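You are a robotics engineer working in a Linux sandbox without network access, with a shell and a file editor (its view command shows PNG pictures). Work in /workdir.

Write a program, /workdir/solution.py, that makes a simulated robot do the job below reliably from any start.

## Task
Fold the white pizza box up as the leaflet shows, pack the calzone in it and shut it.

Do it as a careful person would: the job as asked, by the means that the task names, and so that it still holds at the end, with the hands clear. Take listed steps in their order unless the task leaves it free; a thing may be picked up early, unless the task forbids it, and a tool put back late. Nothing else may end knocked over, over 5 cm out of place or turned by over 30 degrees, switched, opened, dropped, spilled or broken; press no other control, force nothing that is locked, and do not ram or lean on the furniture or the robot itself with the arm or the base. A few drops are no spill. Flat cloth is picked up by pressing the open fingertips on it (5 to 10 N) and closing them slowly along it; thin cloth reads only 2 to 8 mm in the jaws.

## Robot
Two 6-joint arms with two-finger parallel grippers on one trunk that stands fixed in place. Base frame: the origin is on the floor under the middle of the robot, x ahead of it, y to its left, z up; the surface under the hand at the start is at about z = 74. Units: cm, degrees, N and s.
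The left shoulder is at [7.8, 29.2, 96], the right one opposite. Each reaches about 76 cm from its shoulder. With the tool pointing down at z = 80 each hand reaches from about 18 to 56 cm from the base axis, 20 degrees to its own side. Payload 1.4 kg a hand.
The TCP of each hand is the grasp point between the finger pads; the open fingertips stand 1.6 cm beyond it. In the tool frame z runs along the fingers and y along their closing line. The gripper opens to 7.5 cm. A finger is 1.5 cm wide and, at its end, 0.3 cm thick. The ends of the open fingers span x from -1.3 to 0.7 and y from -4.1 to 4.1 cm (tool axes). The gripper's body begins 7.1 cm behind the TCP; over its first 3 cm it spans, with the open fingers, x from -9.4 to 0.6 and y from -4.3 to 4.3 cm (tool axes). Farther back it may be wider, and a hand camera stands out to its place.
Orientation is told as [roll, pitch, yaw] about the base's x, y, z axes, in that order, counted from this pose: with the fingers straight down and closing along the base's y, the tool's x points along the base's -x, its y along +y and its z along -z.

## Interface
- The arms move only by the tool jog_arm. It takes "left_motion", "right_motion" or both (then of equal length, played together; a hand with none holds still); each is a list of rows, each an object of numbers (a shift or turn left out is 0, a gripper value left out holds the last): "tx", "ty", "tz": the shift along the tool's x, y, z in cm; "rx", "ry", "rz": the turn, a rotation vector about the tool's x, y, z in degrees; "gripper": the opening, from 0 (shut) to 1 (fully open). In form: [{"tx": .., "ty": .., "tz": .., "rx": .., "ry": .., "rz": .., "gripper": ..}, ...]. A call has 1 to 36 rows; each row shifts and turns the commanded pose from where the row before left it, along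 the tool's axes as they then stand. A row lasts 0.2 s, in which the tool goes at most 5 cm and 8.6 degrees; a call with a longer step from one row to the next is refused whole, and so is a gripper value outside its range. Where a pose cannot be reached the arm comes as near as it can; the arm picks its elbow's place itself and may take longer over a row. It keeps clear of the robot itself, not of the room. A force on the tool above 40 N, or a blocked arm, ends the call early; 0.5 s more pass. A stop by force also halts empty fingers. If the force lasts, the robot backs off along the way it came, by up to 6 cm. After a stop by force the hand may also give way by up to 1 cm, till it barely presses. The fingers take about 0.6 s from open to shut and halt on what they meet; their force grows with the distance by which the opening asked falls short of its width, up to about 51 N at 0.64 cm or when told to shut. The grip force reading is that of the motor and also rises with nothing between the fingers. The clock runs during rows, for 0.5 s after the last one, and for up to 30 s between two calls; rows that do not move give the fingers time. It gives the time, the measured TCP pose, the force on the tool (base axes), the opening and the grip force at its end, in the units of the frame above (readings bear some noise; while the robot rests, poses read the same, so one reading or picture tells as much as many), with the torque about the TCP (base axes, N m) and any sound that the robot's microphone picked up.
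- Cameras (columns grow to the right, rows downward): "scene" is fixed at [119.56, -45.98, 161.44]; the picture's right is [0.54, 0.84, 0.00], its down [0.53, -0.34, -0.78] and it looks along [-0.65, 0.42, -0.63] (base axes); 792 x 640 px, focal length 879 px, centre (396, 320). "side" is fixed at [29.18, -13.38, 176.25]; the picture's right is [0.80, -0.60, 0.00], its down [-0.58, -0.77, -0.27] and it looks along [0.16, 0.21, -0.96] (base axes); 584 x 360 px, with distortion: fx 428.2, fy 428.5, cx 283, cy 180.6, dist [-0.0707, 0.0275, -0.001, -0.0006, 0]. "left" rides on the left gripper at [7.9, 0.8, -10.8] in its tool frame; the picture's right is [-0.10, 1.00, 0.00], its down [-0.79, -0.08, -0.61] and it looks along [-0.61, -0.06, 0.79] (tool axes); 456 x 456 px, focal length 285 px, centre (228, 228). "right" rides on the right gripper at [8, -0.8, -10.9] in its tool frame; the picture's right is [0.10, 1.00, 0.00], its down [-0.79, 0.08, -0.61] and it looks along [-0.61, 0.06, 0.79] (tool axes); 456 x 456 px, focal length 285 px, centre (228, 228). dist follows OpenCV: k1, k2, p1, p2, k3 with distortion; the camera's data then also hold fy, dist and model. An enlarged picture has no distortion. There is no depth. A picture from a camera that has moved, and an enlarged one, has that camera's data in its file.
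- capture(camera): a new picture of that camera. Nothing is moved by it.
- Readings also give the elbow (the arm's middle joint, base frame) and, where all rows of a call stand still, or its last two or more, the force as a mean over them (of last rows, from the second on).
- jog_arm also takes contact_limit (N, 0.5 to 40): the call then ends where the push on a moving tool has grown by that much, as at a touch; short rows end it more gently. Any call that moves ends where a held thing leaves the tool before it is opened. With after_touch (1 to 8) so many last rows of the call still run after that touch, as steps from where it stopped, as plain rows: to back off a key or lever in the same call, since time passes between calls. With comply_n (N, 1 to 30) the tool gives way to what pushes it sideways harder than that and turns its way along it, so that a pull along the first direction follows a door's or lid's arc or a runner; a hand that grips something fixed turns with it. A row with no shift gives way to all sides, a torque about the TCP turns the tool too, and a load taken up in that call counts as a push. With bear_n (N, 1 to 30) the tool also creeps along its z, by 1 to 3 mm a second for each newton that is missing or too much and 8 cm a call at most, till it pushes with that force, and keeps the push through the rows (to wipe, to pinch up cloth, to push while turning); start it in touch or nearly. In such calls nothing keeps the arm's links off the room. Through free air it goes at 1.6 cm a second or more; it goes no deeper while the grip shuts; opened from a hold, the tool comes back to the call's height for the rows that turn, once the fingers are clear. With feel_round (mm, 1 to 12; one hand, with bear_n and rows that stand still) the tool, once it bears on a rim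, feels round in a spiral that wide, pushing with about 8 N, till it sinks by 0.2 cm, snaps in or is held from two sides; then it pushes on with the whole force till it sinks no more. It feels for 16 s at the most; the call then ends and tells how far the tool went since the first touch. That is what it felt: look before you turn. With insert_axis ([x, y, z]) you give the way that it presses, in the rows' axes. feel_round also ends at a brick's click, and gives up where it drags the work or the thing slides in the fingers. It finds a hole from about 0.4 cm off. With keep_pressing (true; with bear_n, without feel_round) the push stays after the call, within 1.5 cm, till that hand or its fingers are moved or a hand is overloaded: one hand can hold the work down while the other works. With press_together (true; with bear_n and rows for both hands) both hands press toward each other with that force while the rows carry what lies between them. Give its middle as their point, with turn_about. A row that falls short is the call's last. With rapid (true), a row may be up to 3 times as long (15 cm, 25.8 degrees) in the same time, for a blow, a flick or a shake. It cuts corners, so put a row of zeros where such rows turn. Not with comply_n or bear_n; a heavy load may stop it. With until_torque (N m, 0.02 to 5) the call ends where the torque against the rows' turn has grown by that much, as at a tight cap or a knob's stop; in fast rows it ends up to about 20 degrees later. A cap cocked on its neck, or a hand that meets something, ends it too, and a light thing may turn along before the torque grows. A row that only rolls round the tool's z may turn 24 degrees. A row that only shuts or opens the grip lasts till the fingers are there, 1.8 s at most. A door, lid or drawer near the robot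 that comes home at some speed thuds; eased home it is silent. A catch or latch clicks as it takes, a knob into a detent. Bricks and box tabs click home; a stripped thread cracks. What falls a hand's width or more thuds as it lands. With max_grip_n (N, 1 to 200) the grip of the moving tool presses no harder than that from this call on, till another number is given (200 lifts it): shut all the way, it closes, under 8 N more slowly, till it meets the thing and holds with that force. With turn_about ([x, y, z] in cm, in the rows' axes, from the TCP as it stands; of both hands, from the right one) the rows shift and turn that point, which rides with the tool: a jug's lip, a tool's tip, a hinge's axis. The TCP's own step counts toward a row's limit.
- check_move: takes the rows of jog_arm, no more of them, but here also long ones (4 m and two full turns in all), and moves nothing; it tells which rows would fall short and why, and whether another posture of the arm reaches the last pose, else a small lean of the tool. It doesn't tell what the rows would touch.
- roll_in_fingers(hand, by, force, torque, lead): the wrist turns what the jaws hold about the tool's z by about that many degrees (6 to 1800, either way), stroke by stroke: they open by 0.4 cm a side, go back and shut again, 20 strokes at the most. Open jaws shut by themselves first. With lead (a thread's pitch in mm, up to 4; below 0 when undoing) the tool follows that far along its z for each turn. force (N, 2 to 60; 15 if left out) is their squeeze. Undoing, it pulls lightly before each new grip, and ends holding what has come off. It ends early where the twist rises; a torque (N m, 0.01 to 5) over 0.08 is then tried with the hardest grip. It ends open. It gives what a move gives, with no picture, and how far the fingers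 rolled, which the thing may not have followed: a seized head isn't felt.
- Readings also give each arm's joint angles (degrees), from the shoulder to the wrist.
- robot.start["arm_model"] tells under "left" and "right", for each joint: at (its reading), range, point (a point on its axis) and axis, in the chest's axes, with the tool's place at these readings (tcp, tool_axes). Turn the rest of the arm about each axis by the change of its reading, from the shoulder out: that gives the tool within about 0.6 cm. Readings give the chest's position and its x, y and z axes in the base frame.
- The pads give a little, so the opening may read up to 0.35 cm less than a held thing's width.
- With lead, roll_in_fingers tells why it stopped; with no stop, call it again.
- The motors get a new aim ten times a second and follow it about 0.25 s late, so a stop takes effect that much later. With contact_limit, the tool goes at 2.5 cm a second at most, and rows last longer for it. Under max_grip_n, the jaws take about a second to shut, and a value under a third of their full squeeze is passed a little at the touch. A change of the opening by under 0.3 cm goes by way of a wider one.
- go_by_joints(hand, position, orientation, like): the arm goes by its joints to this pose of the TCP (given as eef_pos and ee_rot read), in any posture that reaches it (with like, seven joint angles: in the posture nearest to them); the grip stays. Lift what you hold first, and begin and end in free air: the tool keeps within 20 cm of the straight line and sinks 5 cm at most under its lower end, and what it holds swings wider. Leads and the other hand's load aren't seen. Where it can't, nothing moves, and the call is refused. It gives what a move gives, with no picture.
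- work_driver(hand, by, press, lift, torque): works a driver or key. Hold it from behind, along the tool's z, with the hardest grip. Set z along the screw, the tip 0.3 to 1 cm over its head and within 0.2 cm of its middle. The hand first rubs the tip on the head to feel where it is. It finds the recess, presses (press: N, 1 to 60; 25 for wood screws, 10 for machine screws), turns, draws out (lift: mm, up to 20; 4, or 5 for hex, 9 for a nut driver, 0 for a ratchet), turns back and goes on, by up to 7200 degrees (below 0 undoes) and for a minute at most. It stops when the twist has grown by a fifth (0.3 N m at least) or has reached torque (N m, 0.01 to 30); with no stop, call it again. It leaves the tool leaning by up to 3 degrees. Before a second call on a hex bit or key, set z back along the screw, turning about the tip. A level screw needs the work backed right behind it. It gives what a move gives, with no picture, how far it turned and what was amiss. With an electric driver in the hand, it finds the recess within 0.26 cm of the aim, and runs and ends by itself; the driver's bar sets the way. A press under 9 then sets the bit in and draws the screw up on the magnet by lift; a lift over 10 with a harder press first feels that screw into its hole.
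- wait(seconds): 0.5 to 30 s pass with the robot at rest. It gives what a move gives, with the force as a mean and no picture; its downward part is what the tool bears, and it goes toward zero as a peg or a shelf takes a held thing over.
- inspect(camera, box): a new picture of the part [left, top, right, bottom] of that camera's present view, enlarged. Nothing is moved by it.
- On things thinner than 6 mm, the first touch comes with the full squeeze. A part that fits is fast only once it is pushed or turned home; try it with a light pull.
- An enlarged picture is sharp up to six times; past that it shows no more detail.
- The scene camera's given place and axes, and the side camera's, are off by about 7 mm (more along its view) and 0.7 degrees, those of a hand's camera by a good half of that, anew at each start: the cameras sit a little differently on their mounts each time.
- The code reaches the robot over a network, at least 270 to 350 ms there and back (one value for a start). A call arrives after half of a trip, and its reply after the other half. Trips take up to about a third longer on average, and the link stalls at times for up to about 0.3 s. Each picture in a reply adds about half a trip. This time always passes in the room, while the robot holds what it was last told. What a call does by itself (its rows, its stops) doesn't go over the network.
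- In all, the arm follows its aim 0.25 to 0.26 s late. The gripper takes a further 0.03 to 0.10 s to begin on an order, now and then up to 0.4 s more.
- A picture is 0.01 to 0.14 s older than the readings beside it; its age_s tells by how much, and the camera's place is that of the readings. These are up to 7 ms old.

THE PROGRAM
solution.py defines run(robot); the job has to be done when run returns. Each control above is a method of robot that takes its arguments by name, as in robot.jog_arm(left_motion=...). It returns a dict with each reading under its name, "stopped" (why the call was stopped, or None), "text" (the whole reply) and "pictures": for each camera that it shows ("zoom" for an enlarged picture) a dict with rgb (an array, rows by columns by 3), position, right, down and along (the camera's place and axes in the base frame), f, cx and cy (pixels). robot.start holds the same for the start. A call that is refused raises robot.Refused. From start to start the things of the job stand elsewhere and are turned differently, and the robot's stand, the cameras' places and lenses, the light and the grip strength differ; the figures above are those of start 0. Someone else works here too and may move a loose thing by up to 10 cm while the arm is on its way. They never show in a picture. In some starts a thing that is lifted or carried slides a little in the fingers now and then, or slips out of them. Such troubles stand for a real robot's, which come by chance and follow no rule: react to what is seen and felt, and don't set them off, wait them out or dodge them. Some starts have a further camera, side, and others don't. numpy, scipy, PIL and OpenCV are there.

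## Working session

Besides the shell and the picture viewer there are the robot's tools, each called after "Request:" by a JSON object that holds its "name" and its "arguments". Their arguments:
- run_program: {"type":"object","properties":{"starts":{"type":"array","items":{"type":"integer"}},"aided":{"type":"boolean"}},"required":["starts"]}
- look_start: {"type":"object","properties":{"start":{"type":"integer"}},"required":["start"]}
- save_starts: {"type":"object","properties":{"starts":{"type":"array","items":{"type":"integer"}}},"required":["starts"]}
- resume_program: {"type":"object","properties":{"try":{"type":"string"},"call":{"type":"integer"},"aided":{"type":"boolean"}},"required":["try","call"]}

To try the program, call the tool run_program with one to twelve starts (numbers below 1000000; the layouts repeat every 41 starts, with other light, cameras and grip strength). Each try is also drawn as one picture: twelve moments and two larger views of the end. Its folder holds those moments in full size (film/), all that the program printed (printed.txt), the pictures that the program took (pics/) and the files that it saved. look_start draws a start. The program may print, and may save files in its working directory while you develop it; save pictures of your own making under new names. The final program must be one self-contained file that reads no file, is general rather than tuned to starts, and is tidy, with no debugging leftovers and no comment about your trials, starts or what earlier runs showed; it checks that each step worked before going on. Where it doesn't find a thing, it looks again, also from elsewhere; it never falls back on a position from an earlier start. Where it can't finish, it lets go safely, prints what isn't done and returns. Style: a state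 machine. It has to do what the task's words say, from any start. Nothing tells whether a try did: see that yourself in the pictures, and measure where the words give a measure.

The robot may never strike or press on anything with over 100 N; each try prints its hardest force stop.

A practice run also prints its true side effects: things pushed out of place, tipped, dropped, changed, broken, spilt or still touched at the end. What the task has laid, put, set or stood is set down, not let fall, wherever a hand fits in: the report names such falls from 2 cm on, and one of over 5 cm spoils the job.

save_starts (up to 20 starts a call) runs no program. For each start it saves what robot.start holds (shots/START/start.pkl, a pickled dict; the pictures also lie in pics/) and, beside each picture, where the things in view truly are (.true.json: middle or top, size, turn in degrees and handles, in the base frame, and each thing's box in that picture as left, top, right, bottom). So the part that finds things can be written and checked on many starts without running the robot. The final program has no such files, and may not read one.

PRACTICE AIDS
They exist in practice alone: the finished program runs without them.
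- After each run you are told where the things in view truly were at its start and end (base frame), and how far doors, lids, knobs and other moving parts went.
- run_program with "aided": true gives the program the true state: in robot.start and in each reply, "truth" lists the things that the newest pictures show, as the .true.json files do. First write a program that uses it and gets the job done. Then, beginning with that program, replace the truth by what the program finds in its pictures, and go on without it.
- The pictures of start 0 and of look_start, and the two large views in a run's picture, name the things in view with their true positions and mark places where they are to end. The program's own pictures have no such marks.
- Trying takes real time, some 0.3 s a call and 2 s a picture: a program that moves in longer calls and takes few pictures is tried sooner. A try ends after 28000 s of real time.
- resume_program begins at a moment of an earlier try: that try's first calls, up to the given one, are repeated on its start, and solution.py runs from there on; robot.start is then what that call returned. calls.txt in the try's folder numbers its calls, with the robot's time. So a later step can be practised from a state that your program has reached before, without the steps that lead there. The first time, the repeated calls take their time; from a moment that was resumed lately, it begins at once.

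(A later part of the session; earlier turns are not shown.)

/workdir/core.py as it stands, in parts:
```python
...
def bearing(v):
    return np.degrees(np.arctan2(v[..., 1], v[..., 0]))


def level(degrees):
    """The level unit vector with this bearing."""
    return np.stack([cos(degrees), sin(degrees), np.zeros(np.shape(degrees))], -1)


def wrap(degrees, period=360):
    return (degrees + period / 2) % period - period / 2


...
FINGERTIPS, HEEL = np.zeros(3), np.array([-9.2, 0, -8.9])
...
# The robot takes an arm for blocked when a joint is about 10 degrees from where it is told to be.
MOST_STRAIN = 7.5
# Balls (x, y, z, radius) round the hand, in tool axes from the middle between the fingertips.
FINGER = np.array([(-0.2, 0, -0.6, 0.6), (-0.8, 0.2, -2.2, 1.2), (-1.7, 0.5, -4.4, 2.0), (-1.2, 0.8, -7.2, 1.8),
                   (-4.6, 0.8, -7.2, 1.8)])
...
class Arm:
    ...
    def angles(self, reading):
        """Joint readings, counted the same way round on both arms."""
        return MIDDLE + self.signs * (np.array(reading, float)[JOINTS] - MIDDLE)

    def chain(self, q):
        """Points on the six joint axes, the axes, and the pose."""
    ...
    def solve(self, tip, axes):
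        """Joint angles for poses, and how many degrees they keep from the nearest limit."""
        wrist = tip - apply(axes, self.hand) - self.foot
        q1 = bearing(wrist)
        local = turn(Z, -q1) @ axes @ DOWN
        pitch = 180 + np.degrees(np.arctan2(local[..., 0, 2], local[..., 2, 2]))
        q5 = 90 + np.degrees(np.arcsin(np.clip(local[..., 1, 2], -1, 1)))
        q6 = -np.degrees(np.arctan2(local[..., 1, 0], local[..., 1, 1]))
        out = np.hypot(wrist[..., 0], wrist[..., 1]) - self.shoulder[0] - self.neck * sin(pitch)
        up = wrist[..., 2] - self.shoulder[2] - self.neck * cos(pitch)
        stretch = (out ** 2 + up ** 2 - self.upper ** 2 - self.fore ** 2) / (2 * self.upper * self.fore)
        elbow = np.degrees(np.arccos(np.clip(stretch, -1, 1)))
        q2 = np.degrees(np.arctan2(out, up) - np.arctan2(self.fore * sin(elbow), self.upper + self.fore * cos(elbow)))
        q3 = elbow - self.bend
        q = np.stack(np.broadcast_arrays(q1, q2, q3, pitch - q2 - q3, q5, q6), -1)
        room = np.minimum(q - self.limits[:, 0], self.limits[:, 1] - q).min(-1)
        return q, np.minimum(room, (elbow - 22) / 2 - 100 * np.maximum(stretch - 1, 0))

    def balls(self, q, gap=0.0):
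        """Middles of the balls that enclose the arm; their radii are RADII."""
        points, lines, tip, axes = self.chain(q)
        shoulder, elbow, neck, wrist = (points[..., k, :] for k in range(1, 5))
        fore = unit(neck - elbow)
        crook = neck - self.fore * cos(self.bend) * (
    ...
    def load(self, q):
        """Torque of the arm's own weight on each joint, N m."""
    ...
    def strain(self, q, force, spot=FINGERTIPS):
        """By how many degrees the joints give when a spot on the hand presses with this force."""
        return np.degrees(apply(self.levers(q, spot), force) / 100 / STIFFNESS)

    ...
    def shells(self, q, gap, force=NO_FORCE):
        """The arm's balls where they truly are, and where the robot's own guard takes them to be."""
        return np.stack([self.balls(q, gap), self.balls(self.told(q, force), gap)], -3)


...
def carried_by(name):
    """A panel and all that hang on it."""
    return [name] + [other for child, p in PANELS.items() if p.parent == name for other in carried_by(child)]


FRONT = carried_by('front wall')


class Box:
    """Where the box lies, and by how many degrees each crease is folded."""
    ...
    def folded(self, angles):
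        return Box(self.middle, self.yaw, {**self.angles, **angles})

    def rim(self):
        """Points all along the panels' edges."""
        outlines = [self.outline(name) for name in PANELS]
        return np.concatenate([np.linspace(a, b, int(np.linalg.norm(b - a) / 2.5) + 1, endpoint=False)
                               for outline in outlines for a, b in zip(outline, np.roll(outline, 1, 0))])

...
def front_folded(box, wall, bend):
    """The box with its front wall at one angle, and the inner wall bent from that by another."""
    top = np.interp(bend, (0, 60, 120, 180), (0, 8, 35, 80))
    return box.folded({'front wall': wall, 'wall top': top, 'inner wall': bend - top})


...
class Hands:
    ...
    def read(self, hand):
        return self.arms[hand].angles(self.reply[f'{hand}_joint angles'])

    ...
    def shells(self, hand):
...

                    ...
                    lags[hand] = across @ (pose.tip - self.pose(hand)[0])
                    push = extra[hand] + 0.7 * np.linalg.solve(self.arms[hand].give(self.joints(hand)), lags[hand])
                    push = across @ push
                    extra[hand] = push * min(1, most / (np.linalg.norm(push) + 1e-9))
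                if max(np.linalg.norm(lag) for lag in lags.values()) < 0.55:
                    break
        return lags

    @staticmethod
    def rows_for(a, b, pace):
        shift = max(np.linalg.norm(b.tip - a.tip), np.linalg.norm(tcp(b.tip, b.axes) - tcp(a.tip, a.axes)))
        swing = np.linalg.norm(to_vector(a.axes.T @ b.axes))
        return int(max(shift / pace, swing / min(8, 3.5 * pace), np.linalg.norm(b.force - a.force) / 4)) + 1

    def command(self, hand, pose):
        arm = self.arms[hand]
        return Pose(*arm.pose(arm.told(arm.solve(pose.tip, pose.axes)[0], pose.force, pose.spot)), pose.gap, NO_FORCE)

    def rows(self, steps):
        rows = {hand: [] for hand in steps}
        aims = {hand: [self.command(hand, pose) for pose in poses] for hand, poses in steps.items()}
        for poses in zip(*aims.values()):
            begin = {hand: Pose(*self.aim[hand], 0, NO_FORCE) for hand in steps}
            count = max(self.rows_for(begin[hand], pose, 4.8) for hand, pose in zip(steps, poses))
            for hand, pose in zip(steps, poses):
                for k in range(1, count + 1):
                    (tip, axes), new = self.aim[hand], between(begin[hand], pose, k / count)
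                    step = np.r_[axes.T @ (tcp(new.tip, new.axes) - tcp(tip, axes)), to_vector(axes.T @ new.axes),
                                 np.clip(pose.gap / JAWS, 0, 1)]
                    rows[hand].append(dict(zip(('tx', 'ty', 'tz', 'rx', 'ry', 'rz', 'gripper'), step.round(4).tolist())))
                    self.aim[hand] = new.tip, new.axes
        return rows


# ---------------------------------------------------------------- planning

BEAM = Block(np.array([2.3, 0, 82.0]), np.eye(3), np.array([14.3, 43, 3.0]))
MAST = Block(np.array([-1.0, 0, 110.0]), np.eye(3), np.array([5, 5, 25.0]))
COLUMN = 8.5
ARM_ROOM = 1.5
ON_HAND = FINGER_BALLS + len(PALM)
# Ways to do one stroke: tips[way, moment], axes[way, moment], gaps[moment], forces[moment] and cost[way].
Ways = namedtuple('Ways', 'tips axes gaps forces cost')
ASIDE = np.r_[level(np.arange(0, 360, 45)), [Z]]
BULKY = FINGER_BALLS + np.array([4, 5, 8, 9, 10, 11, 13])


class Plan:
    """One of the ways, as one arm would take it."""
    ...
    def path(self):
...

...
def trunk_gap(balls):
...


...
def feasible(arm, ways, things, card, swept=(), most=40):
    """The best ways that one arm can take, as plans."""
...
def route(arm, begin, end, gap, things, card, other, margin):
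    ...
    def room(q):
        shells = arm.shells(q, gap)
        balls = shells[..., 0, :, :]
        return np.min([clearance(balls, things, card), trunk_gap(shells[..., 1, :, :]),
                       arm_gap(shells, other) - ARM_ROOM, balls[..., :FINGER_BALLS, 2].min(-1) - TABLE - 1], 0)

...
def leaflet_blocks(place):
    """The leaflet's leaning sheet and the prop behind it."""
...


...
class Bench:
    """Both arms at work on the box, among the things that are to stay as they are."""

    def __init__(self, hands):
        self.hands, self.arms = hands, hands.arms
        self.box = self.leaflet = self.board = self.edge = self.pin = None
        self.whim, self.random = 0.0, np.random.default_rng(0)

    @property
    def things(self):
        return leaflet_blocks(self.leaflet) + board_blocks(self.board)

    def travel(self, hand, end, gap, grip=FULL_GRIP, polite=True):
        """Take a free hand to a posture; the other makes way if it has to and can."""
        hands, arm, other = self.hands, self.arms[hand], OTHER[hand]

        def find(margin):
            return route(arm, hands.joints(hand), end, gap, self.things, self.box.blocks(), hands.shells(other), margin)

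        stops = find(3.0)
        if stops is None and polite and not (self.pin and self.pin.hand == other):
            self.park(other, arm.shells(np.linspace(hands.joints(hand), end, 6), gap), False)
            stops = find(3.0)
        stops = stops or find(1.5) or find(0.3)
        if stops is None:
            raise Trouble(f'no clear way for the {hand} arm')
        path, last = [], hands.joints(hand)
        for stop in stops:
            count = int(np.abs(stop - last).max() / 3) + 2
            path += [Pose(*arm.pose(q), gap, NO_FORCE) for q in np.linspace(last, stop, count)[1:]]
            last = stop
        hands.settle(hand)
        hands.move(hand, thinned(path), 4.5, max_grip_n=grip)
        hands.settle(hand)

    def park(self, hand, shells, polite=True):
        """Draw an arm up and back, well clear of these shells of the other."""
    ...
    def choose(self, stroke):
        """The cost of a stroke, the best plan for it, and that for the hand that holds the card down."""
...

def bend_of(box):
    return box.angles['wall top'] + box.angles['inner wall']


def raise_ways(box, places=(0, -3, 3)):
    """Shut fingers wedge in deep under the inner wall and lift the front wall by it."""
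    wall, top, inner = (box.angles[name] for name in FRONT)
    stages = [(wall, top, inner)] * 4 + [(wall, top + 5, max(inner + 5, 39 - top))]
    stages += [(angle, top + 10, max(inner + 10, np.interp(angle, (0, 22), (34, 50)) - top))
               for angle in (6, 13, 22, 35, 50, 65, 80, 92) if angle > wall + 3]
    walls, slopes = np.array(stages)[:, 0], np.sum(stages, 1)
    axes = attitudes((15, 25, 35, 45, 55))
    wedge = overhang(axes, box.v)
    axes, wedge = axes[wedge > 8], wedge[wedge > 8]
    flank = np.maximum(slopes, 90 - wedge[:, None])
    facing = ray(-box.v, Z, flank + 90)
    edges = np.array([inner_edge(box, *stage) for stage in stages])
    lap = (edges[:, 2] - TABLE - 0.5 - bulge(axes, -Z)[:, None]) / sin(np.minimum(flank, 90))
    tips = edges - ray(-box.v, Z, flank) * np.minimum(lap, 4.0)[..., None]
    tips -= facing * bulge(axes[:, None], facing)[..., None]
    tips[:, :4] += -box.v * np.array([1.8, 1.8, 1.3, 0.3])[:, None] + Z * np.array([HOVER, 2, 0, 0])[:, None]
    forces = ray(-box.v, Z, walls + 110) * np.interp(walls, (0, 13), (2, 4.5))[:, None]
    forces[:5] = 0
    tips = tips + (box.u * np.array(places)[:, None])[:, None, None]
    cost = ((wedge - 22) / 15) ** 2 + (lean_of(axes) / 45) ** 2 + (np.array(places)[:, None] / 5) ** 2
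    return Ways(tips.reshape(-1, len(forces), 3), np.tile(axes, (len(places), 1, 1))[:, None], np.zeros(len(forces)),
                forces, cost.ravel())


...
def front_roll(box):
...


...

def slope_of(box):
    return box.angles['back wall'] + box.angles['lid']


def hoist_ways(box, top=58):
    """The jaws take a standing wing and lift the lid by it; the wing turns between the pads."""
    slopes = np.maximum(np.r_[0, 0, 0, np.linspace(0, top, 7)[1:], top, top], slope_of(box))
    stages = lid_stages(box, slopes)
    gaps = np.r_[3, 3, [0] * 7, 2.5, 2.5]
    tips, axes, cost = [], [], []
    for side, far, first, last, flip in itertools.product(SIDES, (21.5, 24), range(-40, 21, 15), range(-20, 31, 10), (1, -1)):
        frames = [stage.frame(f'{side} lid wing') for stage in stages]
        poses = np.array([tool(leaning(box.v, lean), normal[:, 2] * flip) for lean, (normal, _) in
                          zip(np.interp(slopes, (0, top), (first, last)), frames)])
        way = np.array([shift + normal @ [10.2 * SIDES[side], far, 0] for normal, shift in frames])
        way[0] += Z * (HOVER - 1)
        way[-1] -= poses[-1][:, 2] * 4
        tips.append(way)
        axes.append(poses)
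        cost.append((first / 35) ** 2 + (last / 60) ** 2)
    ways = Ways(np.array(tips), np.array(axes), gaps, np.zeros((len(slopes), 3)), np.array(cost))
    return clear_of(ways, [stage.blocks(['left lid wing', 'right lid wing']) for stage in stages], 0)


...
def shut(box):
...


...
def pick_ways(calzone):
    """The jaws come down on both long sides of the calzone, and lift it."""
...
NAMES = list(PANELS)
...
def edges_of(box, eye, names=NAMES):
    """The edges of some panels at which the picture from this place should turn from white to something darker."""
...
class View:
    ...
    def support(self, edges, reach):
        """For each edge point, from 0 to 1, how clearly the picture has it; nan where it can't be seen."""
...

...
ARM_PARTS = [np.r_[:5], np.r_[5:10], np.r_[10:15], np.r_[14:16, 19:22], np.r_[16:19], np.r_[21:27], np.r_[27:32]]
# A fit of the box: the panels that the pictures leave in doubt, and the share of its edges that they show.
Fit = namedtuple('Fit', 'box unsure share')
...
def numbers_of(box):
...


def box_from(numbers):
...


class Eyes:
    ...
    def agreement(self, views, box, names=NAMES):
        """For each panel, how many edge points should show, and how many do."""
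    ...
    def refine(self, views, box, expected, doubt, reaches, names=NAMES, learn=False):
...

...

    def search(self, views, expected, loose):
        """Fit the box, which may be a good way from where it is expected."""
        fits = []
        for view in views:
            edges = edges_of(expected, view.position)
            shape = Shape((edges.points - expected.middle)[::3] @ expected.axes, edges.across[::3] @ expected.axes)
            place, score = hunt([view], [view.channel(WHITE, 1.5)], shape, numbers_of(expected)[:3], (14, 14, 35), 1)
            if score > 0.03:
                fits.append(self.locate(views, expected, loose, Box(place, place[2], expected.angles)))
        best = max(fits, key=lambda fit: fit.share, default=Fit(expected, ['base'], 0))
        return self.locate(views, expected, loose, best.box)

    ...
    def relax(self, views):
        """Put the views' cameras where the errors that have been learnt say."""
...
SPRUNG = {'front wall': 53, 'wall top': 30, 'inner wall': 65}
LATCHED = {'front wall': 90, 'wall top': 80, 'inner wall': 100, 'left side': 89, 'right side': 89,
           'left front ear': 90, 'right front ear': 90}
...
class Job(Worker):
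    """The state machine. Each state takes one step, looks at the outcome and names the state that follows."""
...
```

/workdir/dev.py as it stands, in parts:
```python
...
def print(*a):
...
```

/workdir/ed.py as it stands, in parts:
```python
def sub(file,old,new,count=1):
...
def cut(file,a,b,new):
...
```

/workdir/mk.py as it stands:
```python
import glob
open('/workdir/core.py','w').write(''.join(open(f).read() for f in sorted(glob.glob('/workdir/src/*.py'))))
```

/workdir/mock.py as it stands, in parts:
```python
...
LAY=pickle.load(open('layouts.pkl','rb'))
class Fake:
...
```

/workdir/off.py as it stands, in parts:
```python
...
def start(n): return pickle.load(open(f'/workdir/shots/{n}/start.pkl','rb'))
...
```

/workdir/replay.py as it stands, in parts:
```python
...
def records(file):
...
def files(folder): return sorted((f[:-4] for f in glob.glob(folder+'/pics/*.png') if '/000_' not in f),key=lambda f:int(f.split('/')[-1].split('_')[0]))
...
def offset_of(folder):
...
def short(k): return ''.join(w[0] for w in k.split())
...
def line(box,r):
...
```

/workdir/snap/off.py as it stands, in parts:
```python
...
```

```bash
cd /workdir; python3 - <<'E'
from replay import *
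folder='runs/085_start127'; o=offset_of(folder); fs=files(folder)
ims=[]
for r in records(folder+'/views.pkl'):
    if r['kind'] in('aim','look') and 555<=r['call']<=612:
        print(r['kind'],r['call'],[t['camera'] for t in r['taken']],{short(k):round(v) for k,v in box_from(r['true']).angles.items() if abs(v)>1})
        ims+=[fs[t['pic']-1+o]+'.png' for t in r['taken']]
print(ims)
sel=ims[-7:]+ims[4:5]
W=Image.new('RGB',(4*400,800))
for k,f in enumerate(sel): W.paste(Image.open(f).convert('RGB').resize((400,400)),(k%4*400,k//4*400))
W.save('/tmp/a.png')
E
```

```text
look 560 ['left', 'right', 'scene', 'side'] {'fw': 51, 'wt': 2, 'iw': 26, 'ls': 88, 'lfe': 90, 'lbe': 93, 'rs': 88, 'rfe': 90, 'rbe': 93}
aim 562 ['left'] {'fw': 51, 'wt': 2, 'iw': 26, 'ls': 88, 'lfe': 90, 'lbe': 93, 'rs': 88, 'rfe': 90, 'rbe': 93}
aim 566 ['right'] {'fw': 51, 'wt': 2, 'iw': 26, 'ls': 88, 'lfe': 90, 'lbe': 93, 'rs': 88, 'rfe': 90, 'rbe': 93}
look 609 ['left', 'right', 'scene', 'side', 'right', 'left', 'left'] {'fw': 52, 'wt': 38, 'iw': 79, 'ls': 88, 'lfe': 88, 'lbe': 93, 'rs': 88, 'rfe': 89, 'rbe': 93}
aim 611 ['left'] {'fw': 52, 'wt': 38, 'iw': 79, 'ls': 88, 'lfe': 88, 'lbe': 93, 'rs': 88, 'rfe': 89, 'rbe': 93}
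['runs/085_start127/pics/608_left.png', 'runs/085_start127/pics/609_right.png', 'runs/085_start127/pics/610_zoom.png', 'runs/085_start127/pics/611_zoom.png', 'runs/085_start127/pics/613_left.png', 'runs/085_start127/pics/618_right.png', 'runs/085_start127/pics/652_left.png', 'runs/085_start127/pics/653_right.png', 'runs/085_start127/pics/654_zoom.png', 'runs/085_start127/pics/655_zoom.png', 'runs/085_start127/pics/657_right.png', 'runs/085_start127/pics/660_left.png', 'runs/085_start127/pics/662_left.png', 'runs/085_start127/pics/664_left.png']
```

View /tmp/a.png

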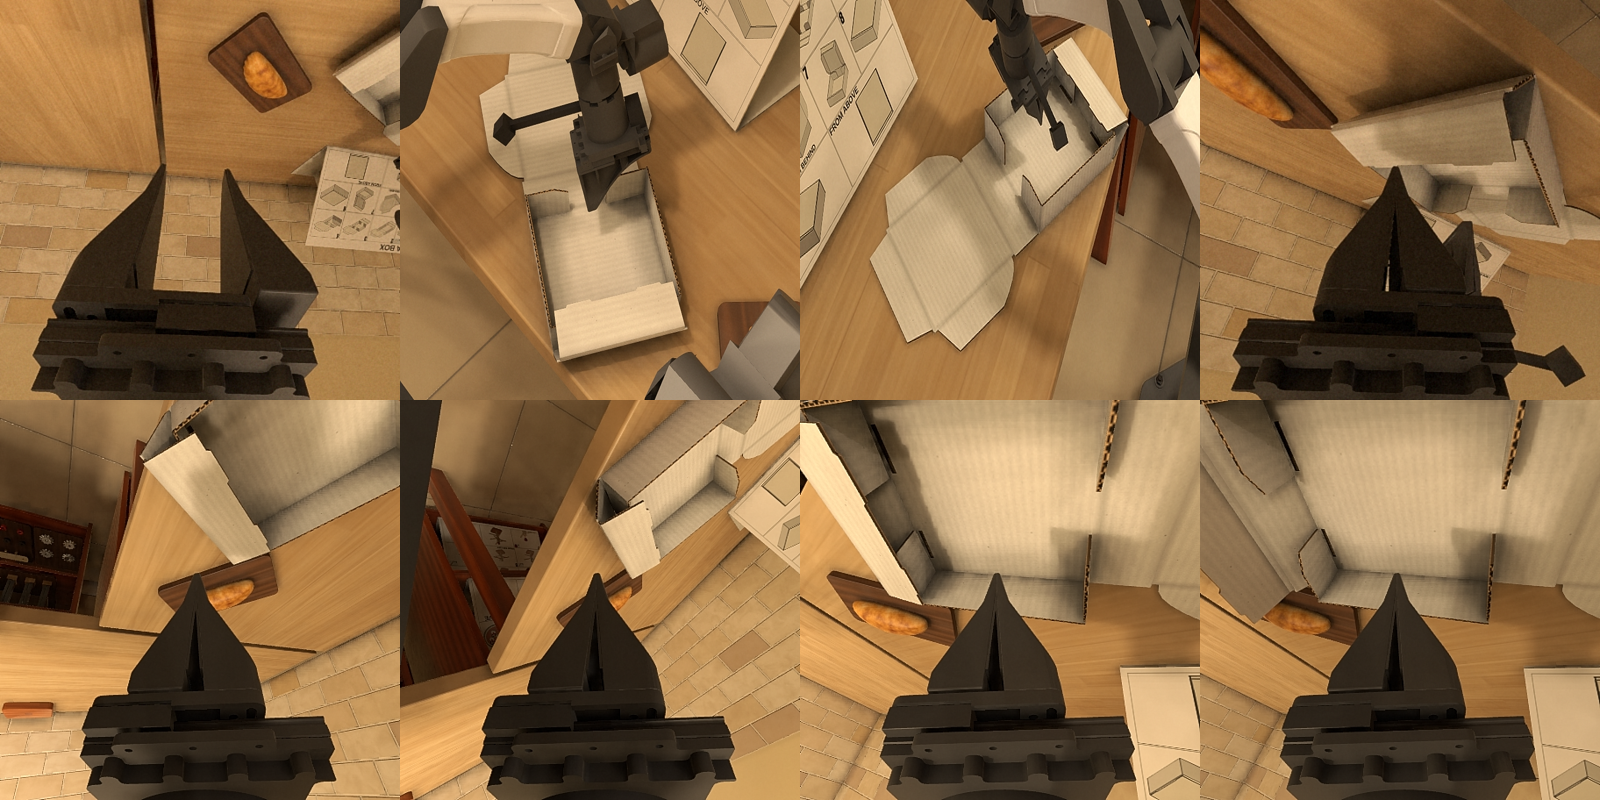

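```bash
cd /workdir; cat whatif.py | head -30; cat > t4.py <<'E'
from dev import *
import sys,re
class R:
    Refused=Exception
    def __init__(s,st): s.start=st
for n in sys.argv[1:]:
    folder=glob.glob(f'runs/{n}')[0]; st=pickle.load(open(folder+'/start.pkl','rb'))
    log=open(folder+'/log.txt').read()
    clicks=re.findall(r"!! (\d+) \['heard: ([^']*)",log)
    seen=set()
    for r in records(folder+'/state.pkl'):
        if r['state']!='roll_front' or bend_of(r['box'])>165 or r['call'] in seen: continue
        seen.add(r['call'])
        s=Job(R(st))
        for k in ('box','leaflet','board','edge'): setattr(s,k,r[k])
        c,w,p=s.choose(front_roll(s.box))
        if w is None: continue
        sn=w.arm.strain(w.q[-1],-Z*20,HEEL)
        builtins.print(n,r['call'],w.hand,round(c,1),sn.round(1),'Fmax',round(20*7.5/np.abs(sn).max()),[(int(a)-r['call'],b) for a,b in clicks if 0<int(a)-r['call']<60])
E
python3 t4.py 085_start124 085_start127 085_start134 085_start135 085_start142 085_start145; grep -h 'heard' runs/085*/log.txt
```

```text
"""Planning-only continuation from a state of a real run."""
from mock import *
from replay import records
import traceback, glob
class W(Mock):
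    def __init__(s,folder,call):
        f=Fake(0); f.start=pickle.load(open(folder+'/start.pkl','rb')); f.arms={h:Arm(f.start,h) for h in HANDS}
        f.r=[r for r in records(folder+'/views.pkl') if r.get('call',0)<=call and r['taken']][-1]['taken'][-1]['reply']
        Job.__init__(s,f); s.hands.reply=dict(f.r); r=[r for r in records(folder+'/state.pkl') if r['call']==call][0]
        for k in ('box','leaflet','board','edge','strokes','contents'): setattr(s,k,r[k])
        s.eyes.errors=r['errors']; s.eyes.relax([]); s.hands.aim=r['aim']; s.hands.goal=r['goal']; s.state=r['state']; s.log=[]; s.eyes.take=lambda *a:None
        s.cz=Lie(np.r_[s.board[:2],TABLE+BOARD],s.board[2])
    def recover(s): raise KeyboardInterrupt
    def travel(s,hand,end,gap,grip=FULL_GRIP,polite=True):
        try: super().travel(hand,end,gap,grip,polite)
        except Trouble:
            h=s.hands; arm=s.arms[hand]; o=h.shells(OTHER[hand])
            builtins.print([f.name for f in traceback.extract_stack()][-5:],hand,'pin',s.pin and s.pin.hand,'box',numbers_of(s.box)[:3],'other',h.joints(OTHER[hand]).round())
            for q in (h.joints(hand),end):
                sh=arm.shells(q,gap); b=sh[0]
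                builtins.print('  ',q.round(),arm.pose(q)[0].round(),'things %.1f card %.1f trunk %.1f arms %.1f all %.1f'%((block_gap(b,s.things)-1-RADII).min(),(block_gap(b,s.box.blocks())-RADII).min(),trunk_gap(sh[1]),arm_gap(sh,o)-ARM_ROOM,clearance(b,s.things,s.box.blocks())))
            raise
if __name__=='__main__':
    m=W(glob.glob('runs/'+sys.argv[1])[0],int(sys.argv[2])); core.print=lambda x:m.log.append('<'+x.replace('Trouble while ','')+'>')
    try: m.run(m.state)
    except KeyboardInterrupt: pass
    builtins.print(' '.join(m.log))
085_start124 509 right 1.2 [ 0.   7.   3.3 -2.2 -0.1 -0. ] Fmax 21 [(19, 'click, click')]
085_start127 560 right 1.3 [ 0.   6.8  3.4  0.6  0.2 -0. ] Fmax 22 []
085_start127 609 right 1.2 [ 0.   6.8  3.5  0.6  0.2 -0. ] Fmax 22 []
085_start127 656 right 1.2 [ 0.   6.8  3.4  0.7  0.2 -0. ] Fmax 22 []
085_start127 702 right 1.3 [ 0.   6.8  3.4  0.7  0.2 -0. ] Fmax 22 []
085_start127 749 right 2.3 [ 0.   6.6  3.4  0.7  0.2 -0. ] Fmax 23 []
085_start127 768 right 0.6 [ 0.   6.8  3.2 -1.3 -0.2 -0. ] Fmax 22 []
085_start134 478 right 1.0 [ 0.   6.9  3.2 -2.3 -0.1  0. ] Fmax 22 [(52, 'click, click')]
085_start134 505 right 1.2 [ 0.   7.   3.3 -2.2 -0.1  0. ] Fmax 21 [(25, 'click, click')]
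085_start135 507 right 0.7 [ 0.   5.6  2.6 -2.4 -0.1  0. ] Fmax 27 [(20, 'click, click')]
085_start142 390 right 0.8 [ 0.   5.5  2.5 -2.5 -0.1 -0. ] Fmax 27 [(28, 'click, click')]
085_start142 429 right 0.7 [ 0.   5.7  2.6 -2.5 -0.1 -0. ] Fmax 26 []
085_start142 471 right 0.6 [ 0.   5.7  2.6 -2.4 -0.1 -0. ] Fmax 26 []
085_start142 513 right 0.6 [ 0.   5.7  2.6 -2.4 -0.1 -0. ] Fmax 26 []
085_start142 556 right 0.5 [ 0.   5.7  2.6 -2.4 -0.1 -0. ] Fmax 26 []
085_start145 475 right 1.1 [ 0.   6.1  2.8 -2.5 -0.1  0. ] Fmax 24 [(25, 'click, click')]
  !! 528 ['heard: click, click']
  !! 530 ['heard: click, click']
  !! 527 ['heard: click, click']
  !! 418 ['heard: click, click']
  !! 500 ['heard: click, click']
```

```bash
cd /workdir; cat mock.py; cat t3.py
```

```text
"""Planning-only run of the whole job on the saved layouts."""
from off import *
import sys, builtins
LAY=pickle.load(open('layouts.pkl','rb'))
class Fake:
    class Refused(Exception): pass
    def __init__(s,n):
        s.start=start(n); s.r={k:v for k,v in s.start.items() if k.endswith(('angles','width'))}; s.arms={h:Arm(s.start,h) for h in HANDS}; s.t=0; s.calls=0; s.hold=False
    def wait(s,seconds): s.t+=seconds; return {**s.r,'text':'','stopped':None}
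    def jog_arm(s,**k):
        text=''
        for h,a in s.arms.items():
            rows=k.get(h+'_motion')
            if not rows: continue
            tip,R=a.pose(a.angles(s.r[h+'_joint angles'])); p=tcp(tip,R)
            for r in rows:
                assert np.linalg.norm([r['tx'],r['ty'],r['tz']])<=5 and np.linalg.norm([r['rx'],r['ry'],r['rz']])<=8.6
                p=p+R@[r['tx'],r['ty'],r['tz']]; R=R@from_vector([r['rx'],r['ry'],r['rz']])
            q,room=a.solve(p+TIP*R[:,2],R); full=np.zeros(7); full[JOINTS]=MIDDLE+a.signs*(q-MIDDLE)
            s.r[h+'_joint angles']=full; s.r[h+'_grip_width']=max(rows[-1]['gripper']*JAWS,5*(k.get('max_grip_n')==5)); n=len(rows)
            if k.get('max_grip_n')==4: text='heard: click, click'
        s.t+=n*.2+.9; s.calls+=1
        return {**s.r,'text':text,'stopped':None}
class Mock(Job):
    def __init__(s,n):
        super().__init__(Fake(n)); lf,bd,ed,bx,cz=LAY[n]; s.log=[]
        s.leaflet=lf; s.board=np.r_[cz[:2],cz[2]]; s.edge=ed; s.box=Box(bx,bx[2]); s.cz=Lie(np.r_[cz[:2],TABLE+BOARD],cz[2]); s.t0=time.process_time()
        s.eyes.take=lambda *a:None
        for h in HANDS: s.travel(h,mirrored(LOOKOUTS[0],h),0)
    def look(s,expected,loose=()):
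        s.unpin(); s.box=expected
        if loose: s.log.append(''.join(w[0] for w in loose[0].split())+f':{s.cost:.0f}')
    def choose(s,k):
        r=super().choose(k); s.cost=r[0]; return r
    def aim(s,plan,ways): return nearest_path(ways(s.box),plan.path[1],0)
    def better_place(s,rate):
        t=time.process_time(); r=super().better_place(rate); t=time.process_time()-t
        if r: d=numbers_of(r)[:3]; s.log.append(f"[{d[0]:.0f},{d[1]:.0f},{d[2]:.0f} {t:.0f}s]")
        elif t>2: s.log.append(f'[stay {t:.0f}s]')
        return r
    def carry(s,p): s.log.append('C'+p[0].hand[0]); super().carry(p)
    def slide(s,p): s.log.append('S'); super().slide(p)
    def locate_calzone(s): return s.cz
    def see_calzone(s,*a):
        c=s.cz; s.cz=Lie(s.box.at(0,0,CARD),0); return c
    def recover(s):
        s.fails=getattr(s,'fails',0)+1
        if s.fails>2: raise KeyboardInterrupt
        return super().recover()
if __name__=='__main__':
  for n in map(int,sys.argv[1:]):
    m=Mock(n); core.print=lambda x:m.log.append('<'+x.replace('Trouble while ','')+'>')
    try: m.run('crease_front')
    except KeyboardInterrupt: pass
    print(n,f'cpu {time.process_time()-m.t0:.0f} sim {m.hands.robot.t:.0f} calls {m.hands.robot.calls}',' '.join(m.log).replace('The box is folded, the calzone is in it and the lid is shut.','DONE'),flush=True)
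from mock import *
import traceback
class M(Mock):
    def recover(s): raise KeyboardInterrupt
    def travel(s,hand,end,gap,grip=FULL_GRIP,polite=True):
        try: super().travel(hand,end,gap,grip,polite)
        except Trouble:
            h=s.hands; arm=s.arms[hand]; o=h.shells(OTHER[hand])
            print([f.name for f in traceback.extract_stack()][-5:],hand,'pin',s.pin and s.pin.hand,'box',numbers_of(s.box)[:3],'other',h.joints(OTHER[hand]).round())
            for q in (h.joints(hand),end):
                sh=arm.shells(q,gap); b=sh[0]
                print('  ',q.round(),arm.pose(q)[0].round(),'things %.1f card %.1f trunk %.1f arms %.1f all %.1f'%((block_gap(b,s.things)-1-RADII).min(),(block_gap(b,s.box.blocks())-RADII).min(),trunk_gap(sh[1]),arm_gap(sh,o)-ARM_ROOM,clearance(b,s.things,s.box.blocks())))
            raise
for n in map(int,sys.argv[1:]):
    m=M(n); core.print=lambda x:m.log.append('<'+x.replace('Trouble while ','')+'>')
    try: m.run('crease_front')
    except KeyboardInterrupt: pass
    print(n,' '.join(m.log).replace('The box is folded, the calzone is in it and the lid is shut.','DONE'),flush=True)
```

```bash
cd /workdir; cat > t5.py <<'E'
from mock import *
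for n in range(30):
    lf,bd,ed,bx,cz=LAY[n]; f=Fake(n); c=Lie(np.r_[cz[:2],TABLE+BOARD],cz[2]); out=''
    for h,arm in f.arms.items():
        d=c.foot-arm.foot; p=feasible(arm,pick_ways(c),leaflet_blocks(lf),[],most=1)
        if np.hypot(*d[:2])<68:
            out+=f' | {h[0]} r{np.hypot(*d[:2]):.0f} off{wrap(c.yaw-bearing(d),180):.0f}'
            if p: A=p[0].path[2].axes; out+=f' c{p[0].cost:.1f} lean{np.degrees(np.arcsin(abs(A[2,1]))):.0f} tilt{np.degrees(np.arcsin(abs(A[2,0]))):.0f}'
    builtins.print(n,np.round(cz[:3]),'bd',np.round(bd[:3]),out)
E
python3 t5.py
```

```text
0 [ 59.  -9. -80.] bd [ 60. -10. -81.]  | l r66 off-43 c3.0 lean6 tilt50 | r r57 off78 c2.0 lean6 tilt30
1 [ 69.  -7. 170.] bd [70. -7. -9.]  | r r67 off-30 c2.9 lean6 tilt50
2 [ 70. -14. -47.] bd [ 70. -14. -45.]  | r r67 off-61 c7.1 lean18 tilt47
3 [ 53. -13. 169.] bd [ 54. -14.  -9.]  | l r64 off31 c1.6 lean0 tilt50 | r r50 off-31 c0.2 lean0 tilt20
4 [  54.  -17. -132.] bd [ 49. -12.  38.]  | l r67 off-87 | r r49 off33 c0.2 lean0 tilt20
5 [ 67. -18.  19.] bd [ 66. -18.  19.]  | r r62 off8 c0.8 lean0 tilt40
6 [ 60. -13.  24.] bd [ 61. -14.  26.]  | r r57 off7 c0.4 lean0 tilt30
7 [ 59. -17.  -6.] bd [ 60. -17.  -8.]  | r r55 off-20 c0.4 lean0 tilt30
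8 [  61.  -10. -115.] bd [ 61. -11.  62.]  | l r68 off-79 | r r58 off45 c0.9 lean0 tilt40
9 [ 60. -15. 172.] bd [ 61. -15.  -9.]  | r r56 off-23 c0.4 lean0 tilt30
10 [  47.   -1. -128.] bd [46. -1. 54.]  | l r52 off89 c1.1 lean6 tilt0 | r r50 off17 c0.2 lean0 tilt20
11 [ 60. -19.  72.] bd [ 60. -20.  68.]  | r r55 off60 c0.9 lean6 tilt30
12 [ 60.  -5. -93.] bd [ 21. -45. -60.]  | l r65 off-60 c4.5 lean12 tilt49 | r r60 off62 c2.2 lean0 tilt50
13 [ 62.  -6. 107.] bd [ 62.  -8. -73.]  | l r66 off-40 c3.2 lean6 tilt50 | r r60 off84 c5.7 lean18 tilt19
14 [ 70. -17.  92.] bd [ 71. -17.  92.]  | r r66 off81
15 [  53.  -20. -129.] bd [ 52. -18.  45.]  | r r48 off39 c0.1 lean0 tilt10
16 [ 55. -20. 132.] bd [ 54. -20. -47.]  | r r50 off-60 c0.2 lean0 tilt20
17 [ 54.  -8. -40.] bd [ 55.  -8. -41.]  | l r61 off-1 c0.8 lean0 tilt40 | r r53 off-64 c0.3 lean0 tilt20
18 [ 48. -22. 129.] bd [ 49. -24. -49.]  | l r67 off0 c1.9 lean0 tilt50 | r r43 off-61 c0.0 lean0 tilt0
19 [ 58. -18.  77.] bd [  57.  -18. -103.]  | r r53 off64 c0.3 lean0 tilt20
20 [ 61.   8. 164.] bd [ 61.   8. -15.]  | l r59 off6 c0.8 lean0 tilt40 | r r67 off-51 c4.8 lean12 tilt49
21 [ 67. -18. 153.] bd [ 68. -18. -26.]  | r r62 off-38 c1.3 lean0 tilt50
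22 [  63.  -18. -144.] bd [ 63. -18.  38.]  | r r58 off24 c0.8 lean0 tilt30
23 [ 58. -12. 161.] bd [ 58. -12. -19.]  | l r67 off20 c2.2 lean0 tilt50 | r r55 off-38 c0.4 lean0 tilt30
24 [ 68. -21. 134.] bd [ 68. -22. -45.]  | r r63 off-54 c2.4 lean6 tilt50
25 [ 62.  -5. 174.] bd [63. -5. -8.]  | l r66 off26 c2.1 lean0 tilt50 | r r61 off-30 c1.2 lean0 tilt50
26 [ 57. -13. -12.] bd [ 57. -14. -11.]  | l r67 off28 c2.7 lean6 tilt50 | r r54 off-30 c0.4 lean0 tilt30
27 [53. -9. 26.] bd [ 54. -10.  26.]  | l r61 off66 c2.7 lean6 tilt50 | r r51 off2 c0.2 lean0 tilt20
28 [ 68.   9. -39.] bd [ 69.   8. -38.]  | l r65 off-20 c1.4 lean0 tilt50
29 [  62.  -11. -137.] bd [ 63. -11.  43.]  | r r59 off24 c0.8 lean0 tilt40
```

```bash
cd /workdir; cat ed.py; cat > e1.py <<'E'
from ed import *
# 1 wrist away from the first axis
sub('b_arm','''        room = np.minimum(q - self.limits[:, 0], self.limits[:, 1] - q).min(-1)
        return q, np.minimum(room, (elbow - 22) / 2 - 100 * np.maximum(stretch - 1, 0))
''','''        room = np.minimum(q - self.limits[:, 0], self.limits[:, 1] - q).min(-1)
        room = np.minimum(room, 2 * (np.hypot(wrist[..., 0], wrist[..., 1]) - NEAREST_WRIST))
        return q, np.minimum(room, (elbow - 22) / 2 - 100 * np.maximum(stretch - 1, 0))

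    def outreach(self, q):
        """By how much the wrist is farther out from the first joint's axis than it must be."""
        return ((self.chain(q)[0][..., 4, :] - self.foot) * level(q[..., 0])).sum(-1) - NEAREST_WRIST
''')
sub('b_arm','MOST_STRAIN = 7.5\n','MOST_STRAIN = 7.5\nNEAREST_WRIST = 11.0\n')
sub('e_plan','''trunk_gap(shells[..., 1, :, :]),
                       arm_gap''','''trunk_gap(shells[..., 1, :, :]), arm.outreach(q),
                       arm_gap''')
# 2 settled creases
sub('c_box','''    def rim(self):''','''    @property
    def slope(self):
        """The lid's angle from lying flat: 180 when it is shut."""
        return self.angles['back wall'] + self.angles['lid']

    @property
    def bend(self):
        """The inner wall's angle from the front wall: 180 when it is rolled in."""
        return self.angles['wall top'] + self.angles['inner wall']

    @property
    def latched(self):
        return self.angles['front wall'] > 82 and self.bend > 165

    @property
    def settled(self):
        """The creases that other panels hold as they are."""
        ears = ['left front ear', 'right front ear'] * (self.angles['front wall'] > 35)
        return ears + (FRONT + ['left side', 'right side']) * self.latched

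    def rim(self):''')
sub('c_box','''FRONT = carried_by('front wall')
''','''FRONT = carried_by('front wall')
LATCHED = {'front wall': 90, 'wall top': 80, 'inner wall': 100, 'left side': 90, 'right side': 90,
           'left front ear': 90, 'right front ear': 90}
''')
cut('k_job',"LATCHED = {","SHUT = ","")
cut('g_folds','def bend_of(box):','def raise_ways','')
cut('g_folds','def slope_of(box):','def hoist_ways','')
import re
for f in ('g_folds','k_job'):
    s=open(f'src/{f}.py').read(); s=re.sub(r'slope_of\(([\w.]+)\)',r'\1.slope',s); s=re.sub(r'bend_of\(([\w.]+)\)',r'\1.bend',s); open(f'src/{f}.py','w').write(s)
cut('i_eyes','''    @staticmethod
    def scan(''','''    def search(''','''    @staticmethod
    def scan(views, box, name, expected):
        """The box with a crease at the angle that the pictures bear out best; some creases are tried together."""
        if name == 'front wall':
            trials = [front_folded(box, wall, slope - wall) for wall in range(0, 75, 6) for slope in range(0, 230, 7)
                      if -4 < slope - wall < 100 + wall] + [box.folded(LATCHED)]
        elif name == 'back wall':
            trials = [box.folded({name: wall, 'lid': slope - wall}) for wall in range(0, 95, 11)
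                      for slope in range(0, 185, 4) if -10 < slope - wall < min(100, wall + 30)]
        else:
            trials = [box.folded({name: angle}) for angle in np.arange(-49, 137, 3.5)]

        def merit(trial):
            score = -2 * np.log1p((numbers_of(trial) - numbers_of(expected))[3:] ** 2 / 20 ** 2).sum()
            for view in views:
                edges = edges_of(trial, view.position, carried_by(name))
                score += np.nansum(edges.weights * (view.support(edges, 0.3 if name in TOGETHER else 0.2) - 0.4))
            return score

        return max(trials, key=merit)

    def borne_out(self, views, box, name):
        """Whether the pictures show a panel, with those that hang on it, where this box has them."""
        due, shown = self.agreement(views, box, carried_by(name))
        return shown.sum() > max(6, 0.45 * due.sum())

    def locate(self, views, expected, loose=(), start=None, shift=0.6):
        """Fit the box, which may have shifted a little, and whose loose creases may be far from what is expected."""
        firm = [name for name in NAMES if not any(name in carried_by(other) for other in loose)]
        doubt = np.r_[shift, shift, 3 * shift, [0.7] * (len(NAMES) - 1)]
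        self.relax(views)
        box, _ = self.refine(views, start or expected, start or expected, doubt, (2 * shift, shift, 0.3), firm)
        placed, scanned = Box(box.middle, box.yaw, expected.angles), []
        doubt[3:] = [0.3 if name in expected.settled else 1.0 if abs(expected.angles[name]) < 3 else 2.5
                     for name in NAMES[1:]]
        found = {name: box for name in loose}
        for name in loose:
            box = self.scan(views, box, name, expected)
        for _ in range(2):
            scanned += [crease for name in found for crease in TOGETHER.get(name, [name])]
            doubt[3:][np.isin(NAMES[1:], scanned)] = 25
            placed = placed.folded({'wall top': box.angles['wall top']})
            box, left = self.refine(views, box, placed, doubt, (0.4, 0.25))
            due, shown = self.agreement(views, box)
            share, count, found = shown.sum() / (due.sum() + 5), shown.sum(), []
            for name, d, s in zip(NAMES, due, shown):
                if d > 12 and s < 0.3 * d and share > 0.4 and name not in (*scanned, *box.settled, 'base', 'wall top'):
                    trial = self.scan(views, box, name, expected)
                    if self.borne_out(views, trial, name):
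                        box, found = trial, found + [name]
            if not found:
                break
        unsure = [name for k, name in enumerate(NAMES[1:]) if name in scanned and not (name in FRONT and box.latched)
                  and (left[k + 3] > 2.2 + 2 * (name in FRONT) or not self.borne_out(views, box, name))]
        if share < 0.5 or count < 20 or left[:2].max() > 0.25:
            unsure = ['base']
        return Fit(box.folded(LATCHED) if box.latched else box, unsure, share)

''')
sub('i_eyes',"        found = {name: box for name in loose}\n","        found = loose\n")
sub('i_eyes','''# A fit of the box:''','''TOGETHER = {'front wall': ['front wall', 'inner wall'], 'back wall': ['back wall', 'lid']}
# A fit of the box:''')
E
python3 e1.py; python3 mk.py; sed -i 's/bend_of(r\[.box.\])/r["box"].bend/' t4.py
cat > t2.py <<'E'
from replay import *
for folder in sys.argv[2:]:
  o=offset_of(folder)
  for r in records(folder+'/views.pkl'):
    if r['kind']!='look' or r['true'] is None: continue
    if sys.argv[1]!='all' and not any(k in l for l in r['loose'] for k in sys.argv[1].split(',')): continue
    e,views=load(folder,r,o); X=box_from(r['expected']); T=box_from(r['true']); loose=['back wall' if l=='lid' else l for l in r['loose']]
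    X=X.folded({k:T.angles[k] for k in X.settled if 'ear' in k})
    if X.latched: X=X.folded(LATCHED)
    out=''
    for n in range(2+len(e.fixed),len(views)+1):
        t=time.process_time(); fit=e.locate(views[:n],X,loose); out+=f" | {n}v{line(fit.box,r)} {[short(u) for u in fit.unsure] or ''} s{fit.share:.2f} {time.process_time()-t:.0f}s"
        if not fit.unsure: break
    if sys.argv[1]!='all' or line(fit.box,r) or fit.unsure: print(folder[-6:],r['call'],[short(l) for l in loose],[round(T.angles[k]) for l in loose for k in TOGETHER.get(l,[l])],out,flush=True)
E
(python3 t2.py 'front wall,back wall' runs/085_start{124,127,134} >/tmp/o1 2>&1 & python3 t2.py 'front wall,back wall' runs/085_start{135,142,145} > /tmp/o2 2>&1; wait; cat /tmp/o1 /tmp/o2)
```

```text
def sub(file,old,new,count=1):
    file=file if '/' in file else 'src/'+file
    s=open(file).read(); assert old in s,(file,old[:60]); open(file,'w').write(s.replace(old,new,count))
def cut(file,a,b,new):
    file=file if '/' in file else 'src/'+file
    s=open(file).read(); i=s.index(a); j=s.index(b,i) if b else len(s); open(file,'w').write(s[:i]+new+s[j:])
Traceback (most recent call last):
  File "/workdir/t2.py", line 8, in <module>
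    X=X.folded({k:T.angles[k] for k in X.settled if 'ear' in k})
                                       ^^^^^^^^^
AttributeError: 'Box' object has no attribute 'settled'
Traceback (most recent call last):
  File "/workdir/t2.py", line 8, in <module>
    X=X.folded({k:T.angles[k] for k in X.settled if 'ear' in k})
                                       ^^^^^^^^^
AttributeError: 'Box' object has no attribute 'settled'Traceback (most recent call last):
  File "/workdir/e1.py", line 3, in <module>
    sub('b_arm','''        room = np.minimum(q - self.limits[:, 0], self.limits[:, 1] - q).min(-1)
    ~~~^^^^^^^^^^^^^^^^^^^^^^^^^^^^^^^^^^^^^^^^^^^^^^^^^^^^^^^^^^^^^^^^^^^^^^^^^^^^^^^^^^^^^^^^^^^
            return q, np.minimum(room, (elbow - 22) / 2 - 100 * np.maximum(stretch - 1, 0))
            ^^^^^^^^^^^^^^^^^^^^^^^^^^^^^^^^^^^^^^^^^^^^^^^^^^^^^^^^^^^^^^^^^^^^^^^^^^^^^^^
    ...<6 lines>...
            return ((self.chain(q)[0][..., 4, :] - self.foot) * level(q[..., 0])).sum(-1) - NEAREST_WRIST
            ^^^^^^^^^^^^^^^^^^^^^^^^^^^^^^^^^^^^^^^^^^^^^^^^^^^^^^^^^^^^^^^^^^^^^^^^^^^^^^^^^^^^^^^^^^^^^
    ''')
    ^^^^
  File "/workdir/ed.py", line 3, in sub
    s=open(file).read(); assert old in s,(file,old[:60]); open(file,'w').write(s.replace(old,new,count))
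      ~~~~^^^^^^
FileNotFoundError: [Errno 2] No such file or directory: 'src/b_arm'
```

```bash
cd /workdir; sed -i "s#else 'src/'+file#else 'src/'+file.replace('.py','')+'.py'#" ed.py; python3 e1.py && python3 mk.py; (python3 t2.py 'front wall,back wall' runs/085_start{124,127,134} >/tmp/o1 2>&1 & python3 t2.py 'front wall,back wall' runs/085_start{135,142,145} > /tmp/o2 2>&1; wait; cat /tmp/o1 /tmp/o2)
```

```text
art124 509 ['fw'] [51, 29]  | 4v  s0.92 1s
art124 536 ['fw'] [90, 97]  | 4v  s0.79 1s
art127 560 ['fw'] [51, 26]  | 4v  s0.92 1s
art127 609 ['fw'] [52, 79]  | 4v  s0.84 1s
art127 656 ['fw'] [52, 79]  | 4v  s0.89 1s
art127 702 ['fw'] [49, 79]  | 4v  s0.89 1s
art127 814 ['fw'] [36, 63]  | 4v iw+21 rs+15  s0.78 1s
art134 478 ['fw'] [51, 28]  | 4v iw+25  s0.85 1s
art134 543 ['fw'] [90, 94]  | 4v  s0.84 1s
art134 844 ['bw'] [13, -3]  | 4v ['l'] s0.72 1s | 5v ['l'] s0.73 1s
art135 507 ['fw'] [51, 29]  | 4v  s0.92 1s
art135 539 ['fw'] [90, 93]  | 4v  s0.82 1s
art135 902 ['bw'] [15, -2]  | 4v  s0.72 1s
art142 390 ['fw'] [51, 27]  | 4v fw-10 iw+16  s0.82 1s
art142 429 ['fw'] [90, 95]  | 4v[ 0.3  -0.27 -1.92]  s0.68 1s
art142 471 ['fw'] [90, 89]  | 4v fw-33 iw-98 ['fw', 'iw'] s0.77 1s | 5v[ 0.35 -0.14 -1.54] fw-26 iw-50 ['fw', 'iw'] s0.66 1s | 6v fw-27 iw-64 ['fw', 'iw'] s0.64 1s | 7v fw-16 iw-92 ls+5 ['fw', 'iw'] s0.64 1s
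art142 513 ['fw'] [90, 91]  | 4v[ 0.33 -0.29 -1.86] fw-27 iw-59 ['fw', 'iw'] s0.71 1s | 5v[ 0.33 -0.34 -1.93] iw-33 ['iw'] s0.74 1s | 6v[ 0.38 -0.26 -1.83] iw-36 ['iw'] s0.70 1s | 7v[ 0.41 -0.22 -1.76] iw-36 ['iw'] s0.67 2s
art142 556 ['fw'] [90, 90]  | 4v[ 0.36 -0.12 -1.52] fw-47 iw-62 ['fw', 'iw'] s0.76 1s | 5v fw-36 iw-68 ['fw', 'iw'] s0.72 1s | 6v fw-20 iw-85 ['fw', 'iw'] s0.69 1s | 7v fw-17 iw-47 ['fw', 'iw'] s0.65 1s
art142 594 ['fw'] [90, 90]  | 4v[ 0.31 -0.21 -1.81] fw-47 iw-58 ['fw', 'iw'] s0.74 1s | 5v[ 0.34 -0.22 -1.77] fw-47 iw-58 ['fw', 'iw'] s0.71 1s | 6v[ 0.32 -0.24 -1.85] iw-33 ['iw'] s0.71 1s | 7v[ 0.37 -0.22 -1.67] iw-35 ['iw'] s0.71 1s
art145 451 ['fw'] [51, 25]  | 4v fw-18 iw+30 ['iw'] s0.84 1s
art145 475 ['fw'] [52, 25]  | 4v  s0.90 1s
art145 512 ['fw'] [90, 97]  | 4v  s0.63 1s
art145 782 ['bw'] [14, -3]  | 4v ['bw', 'l'] s0.68 1s
```

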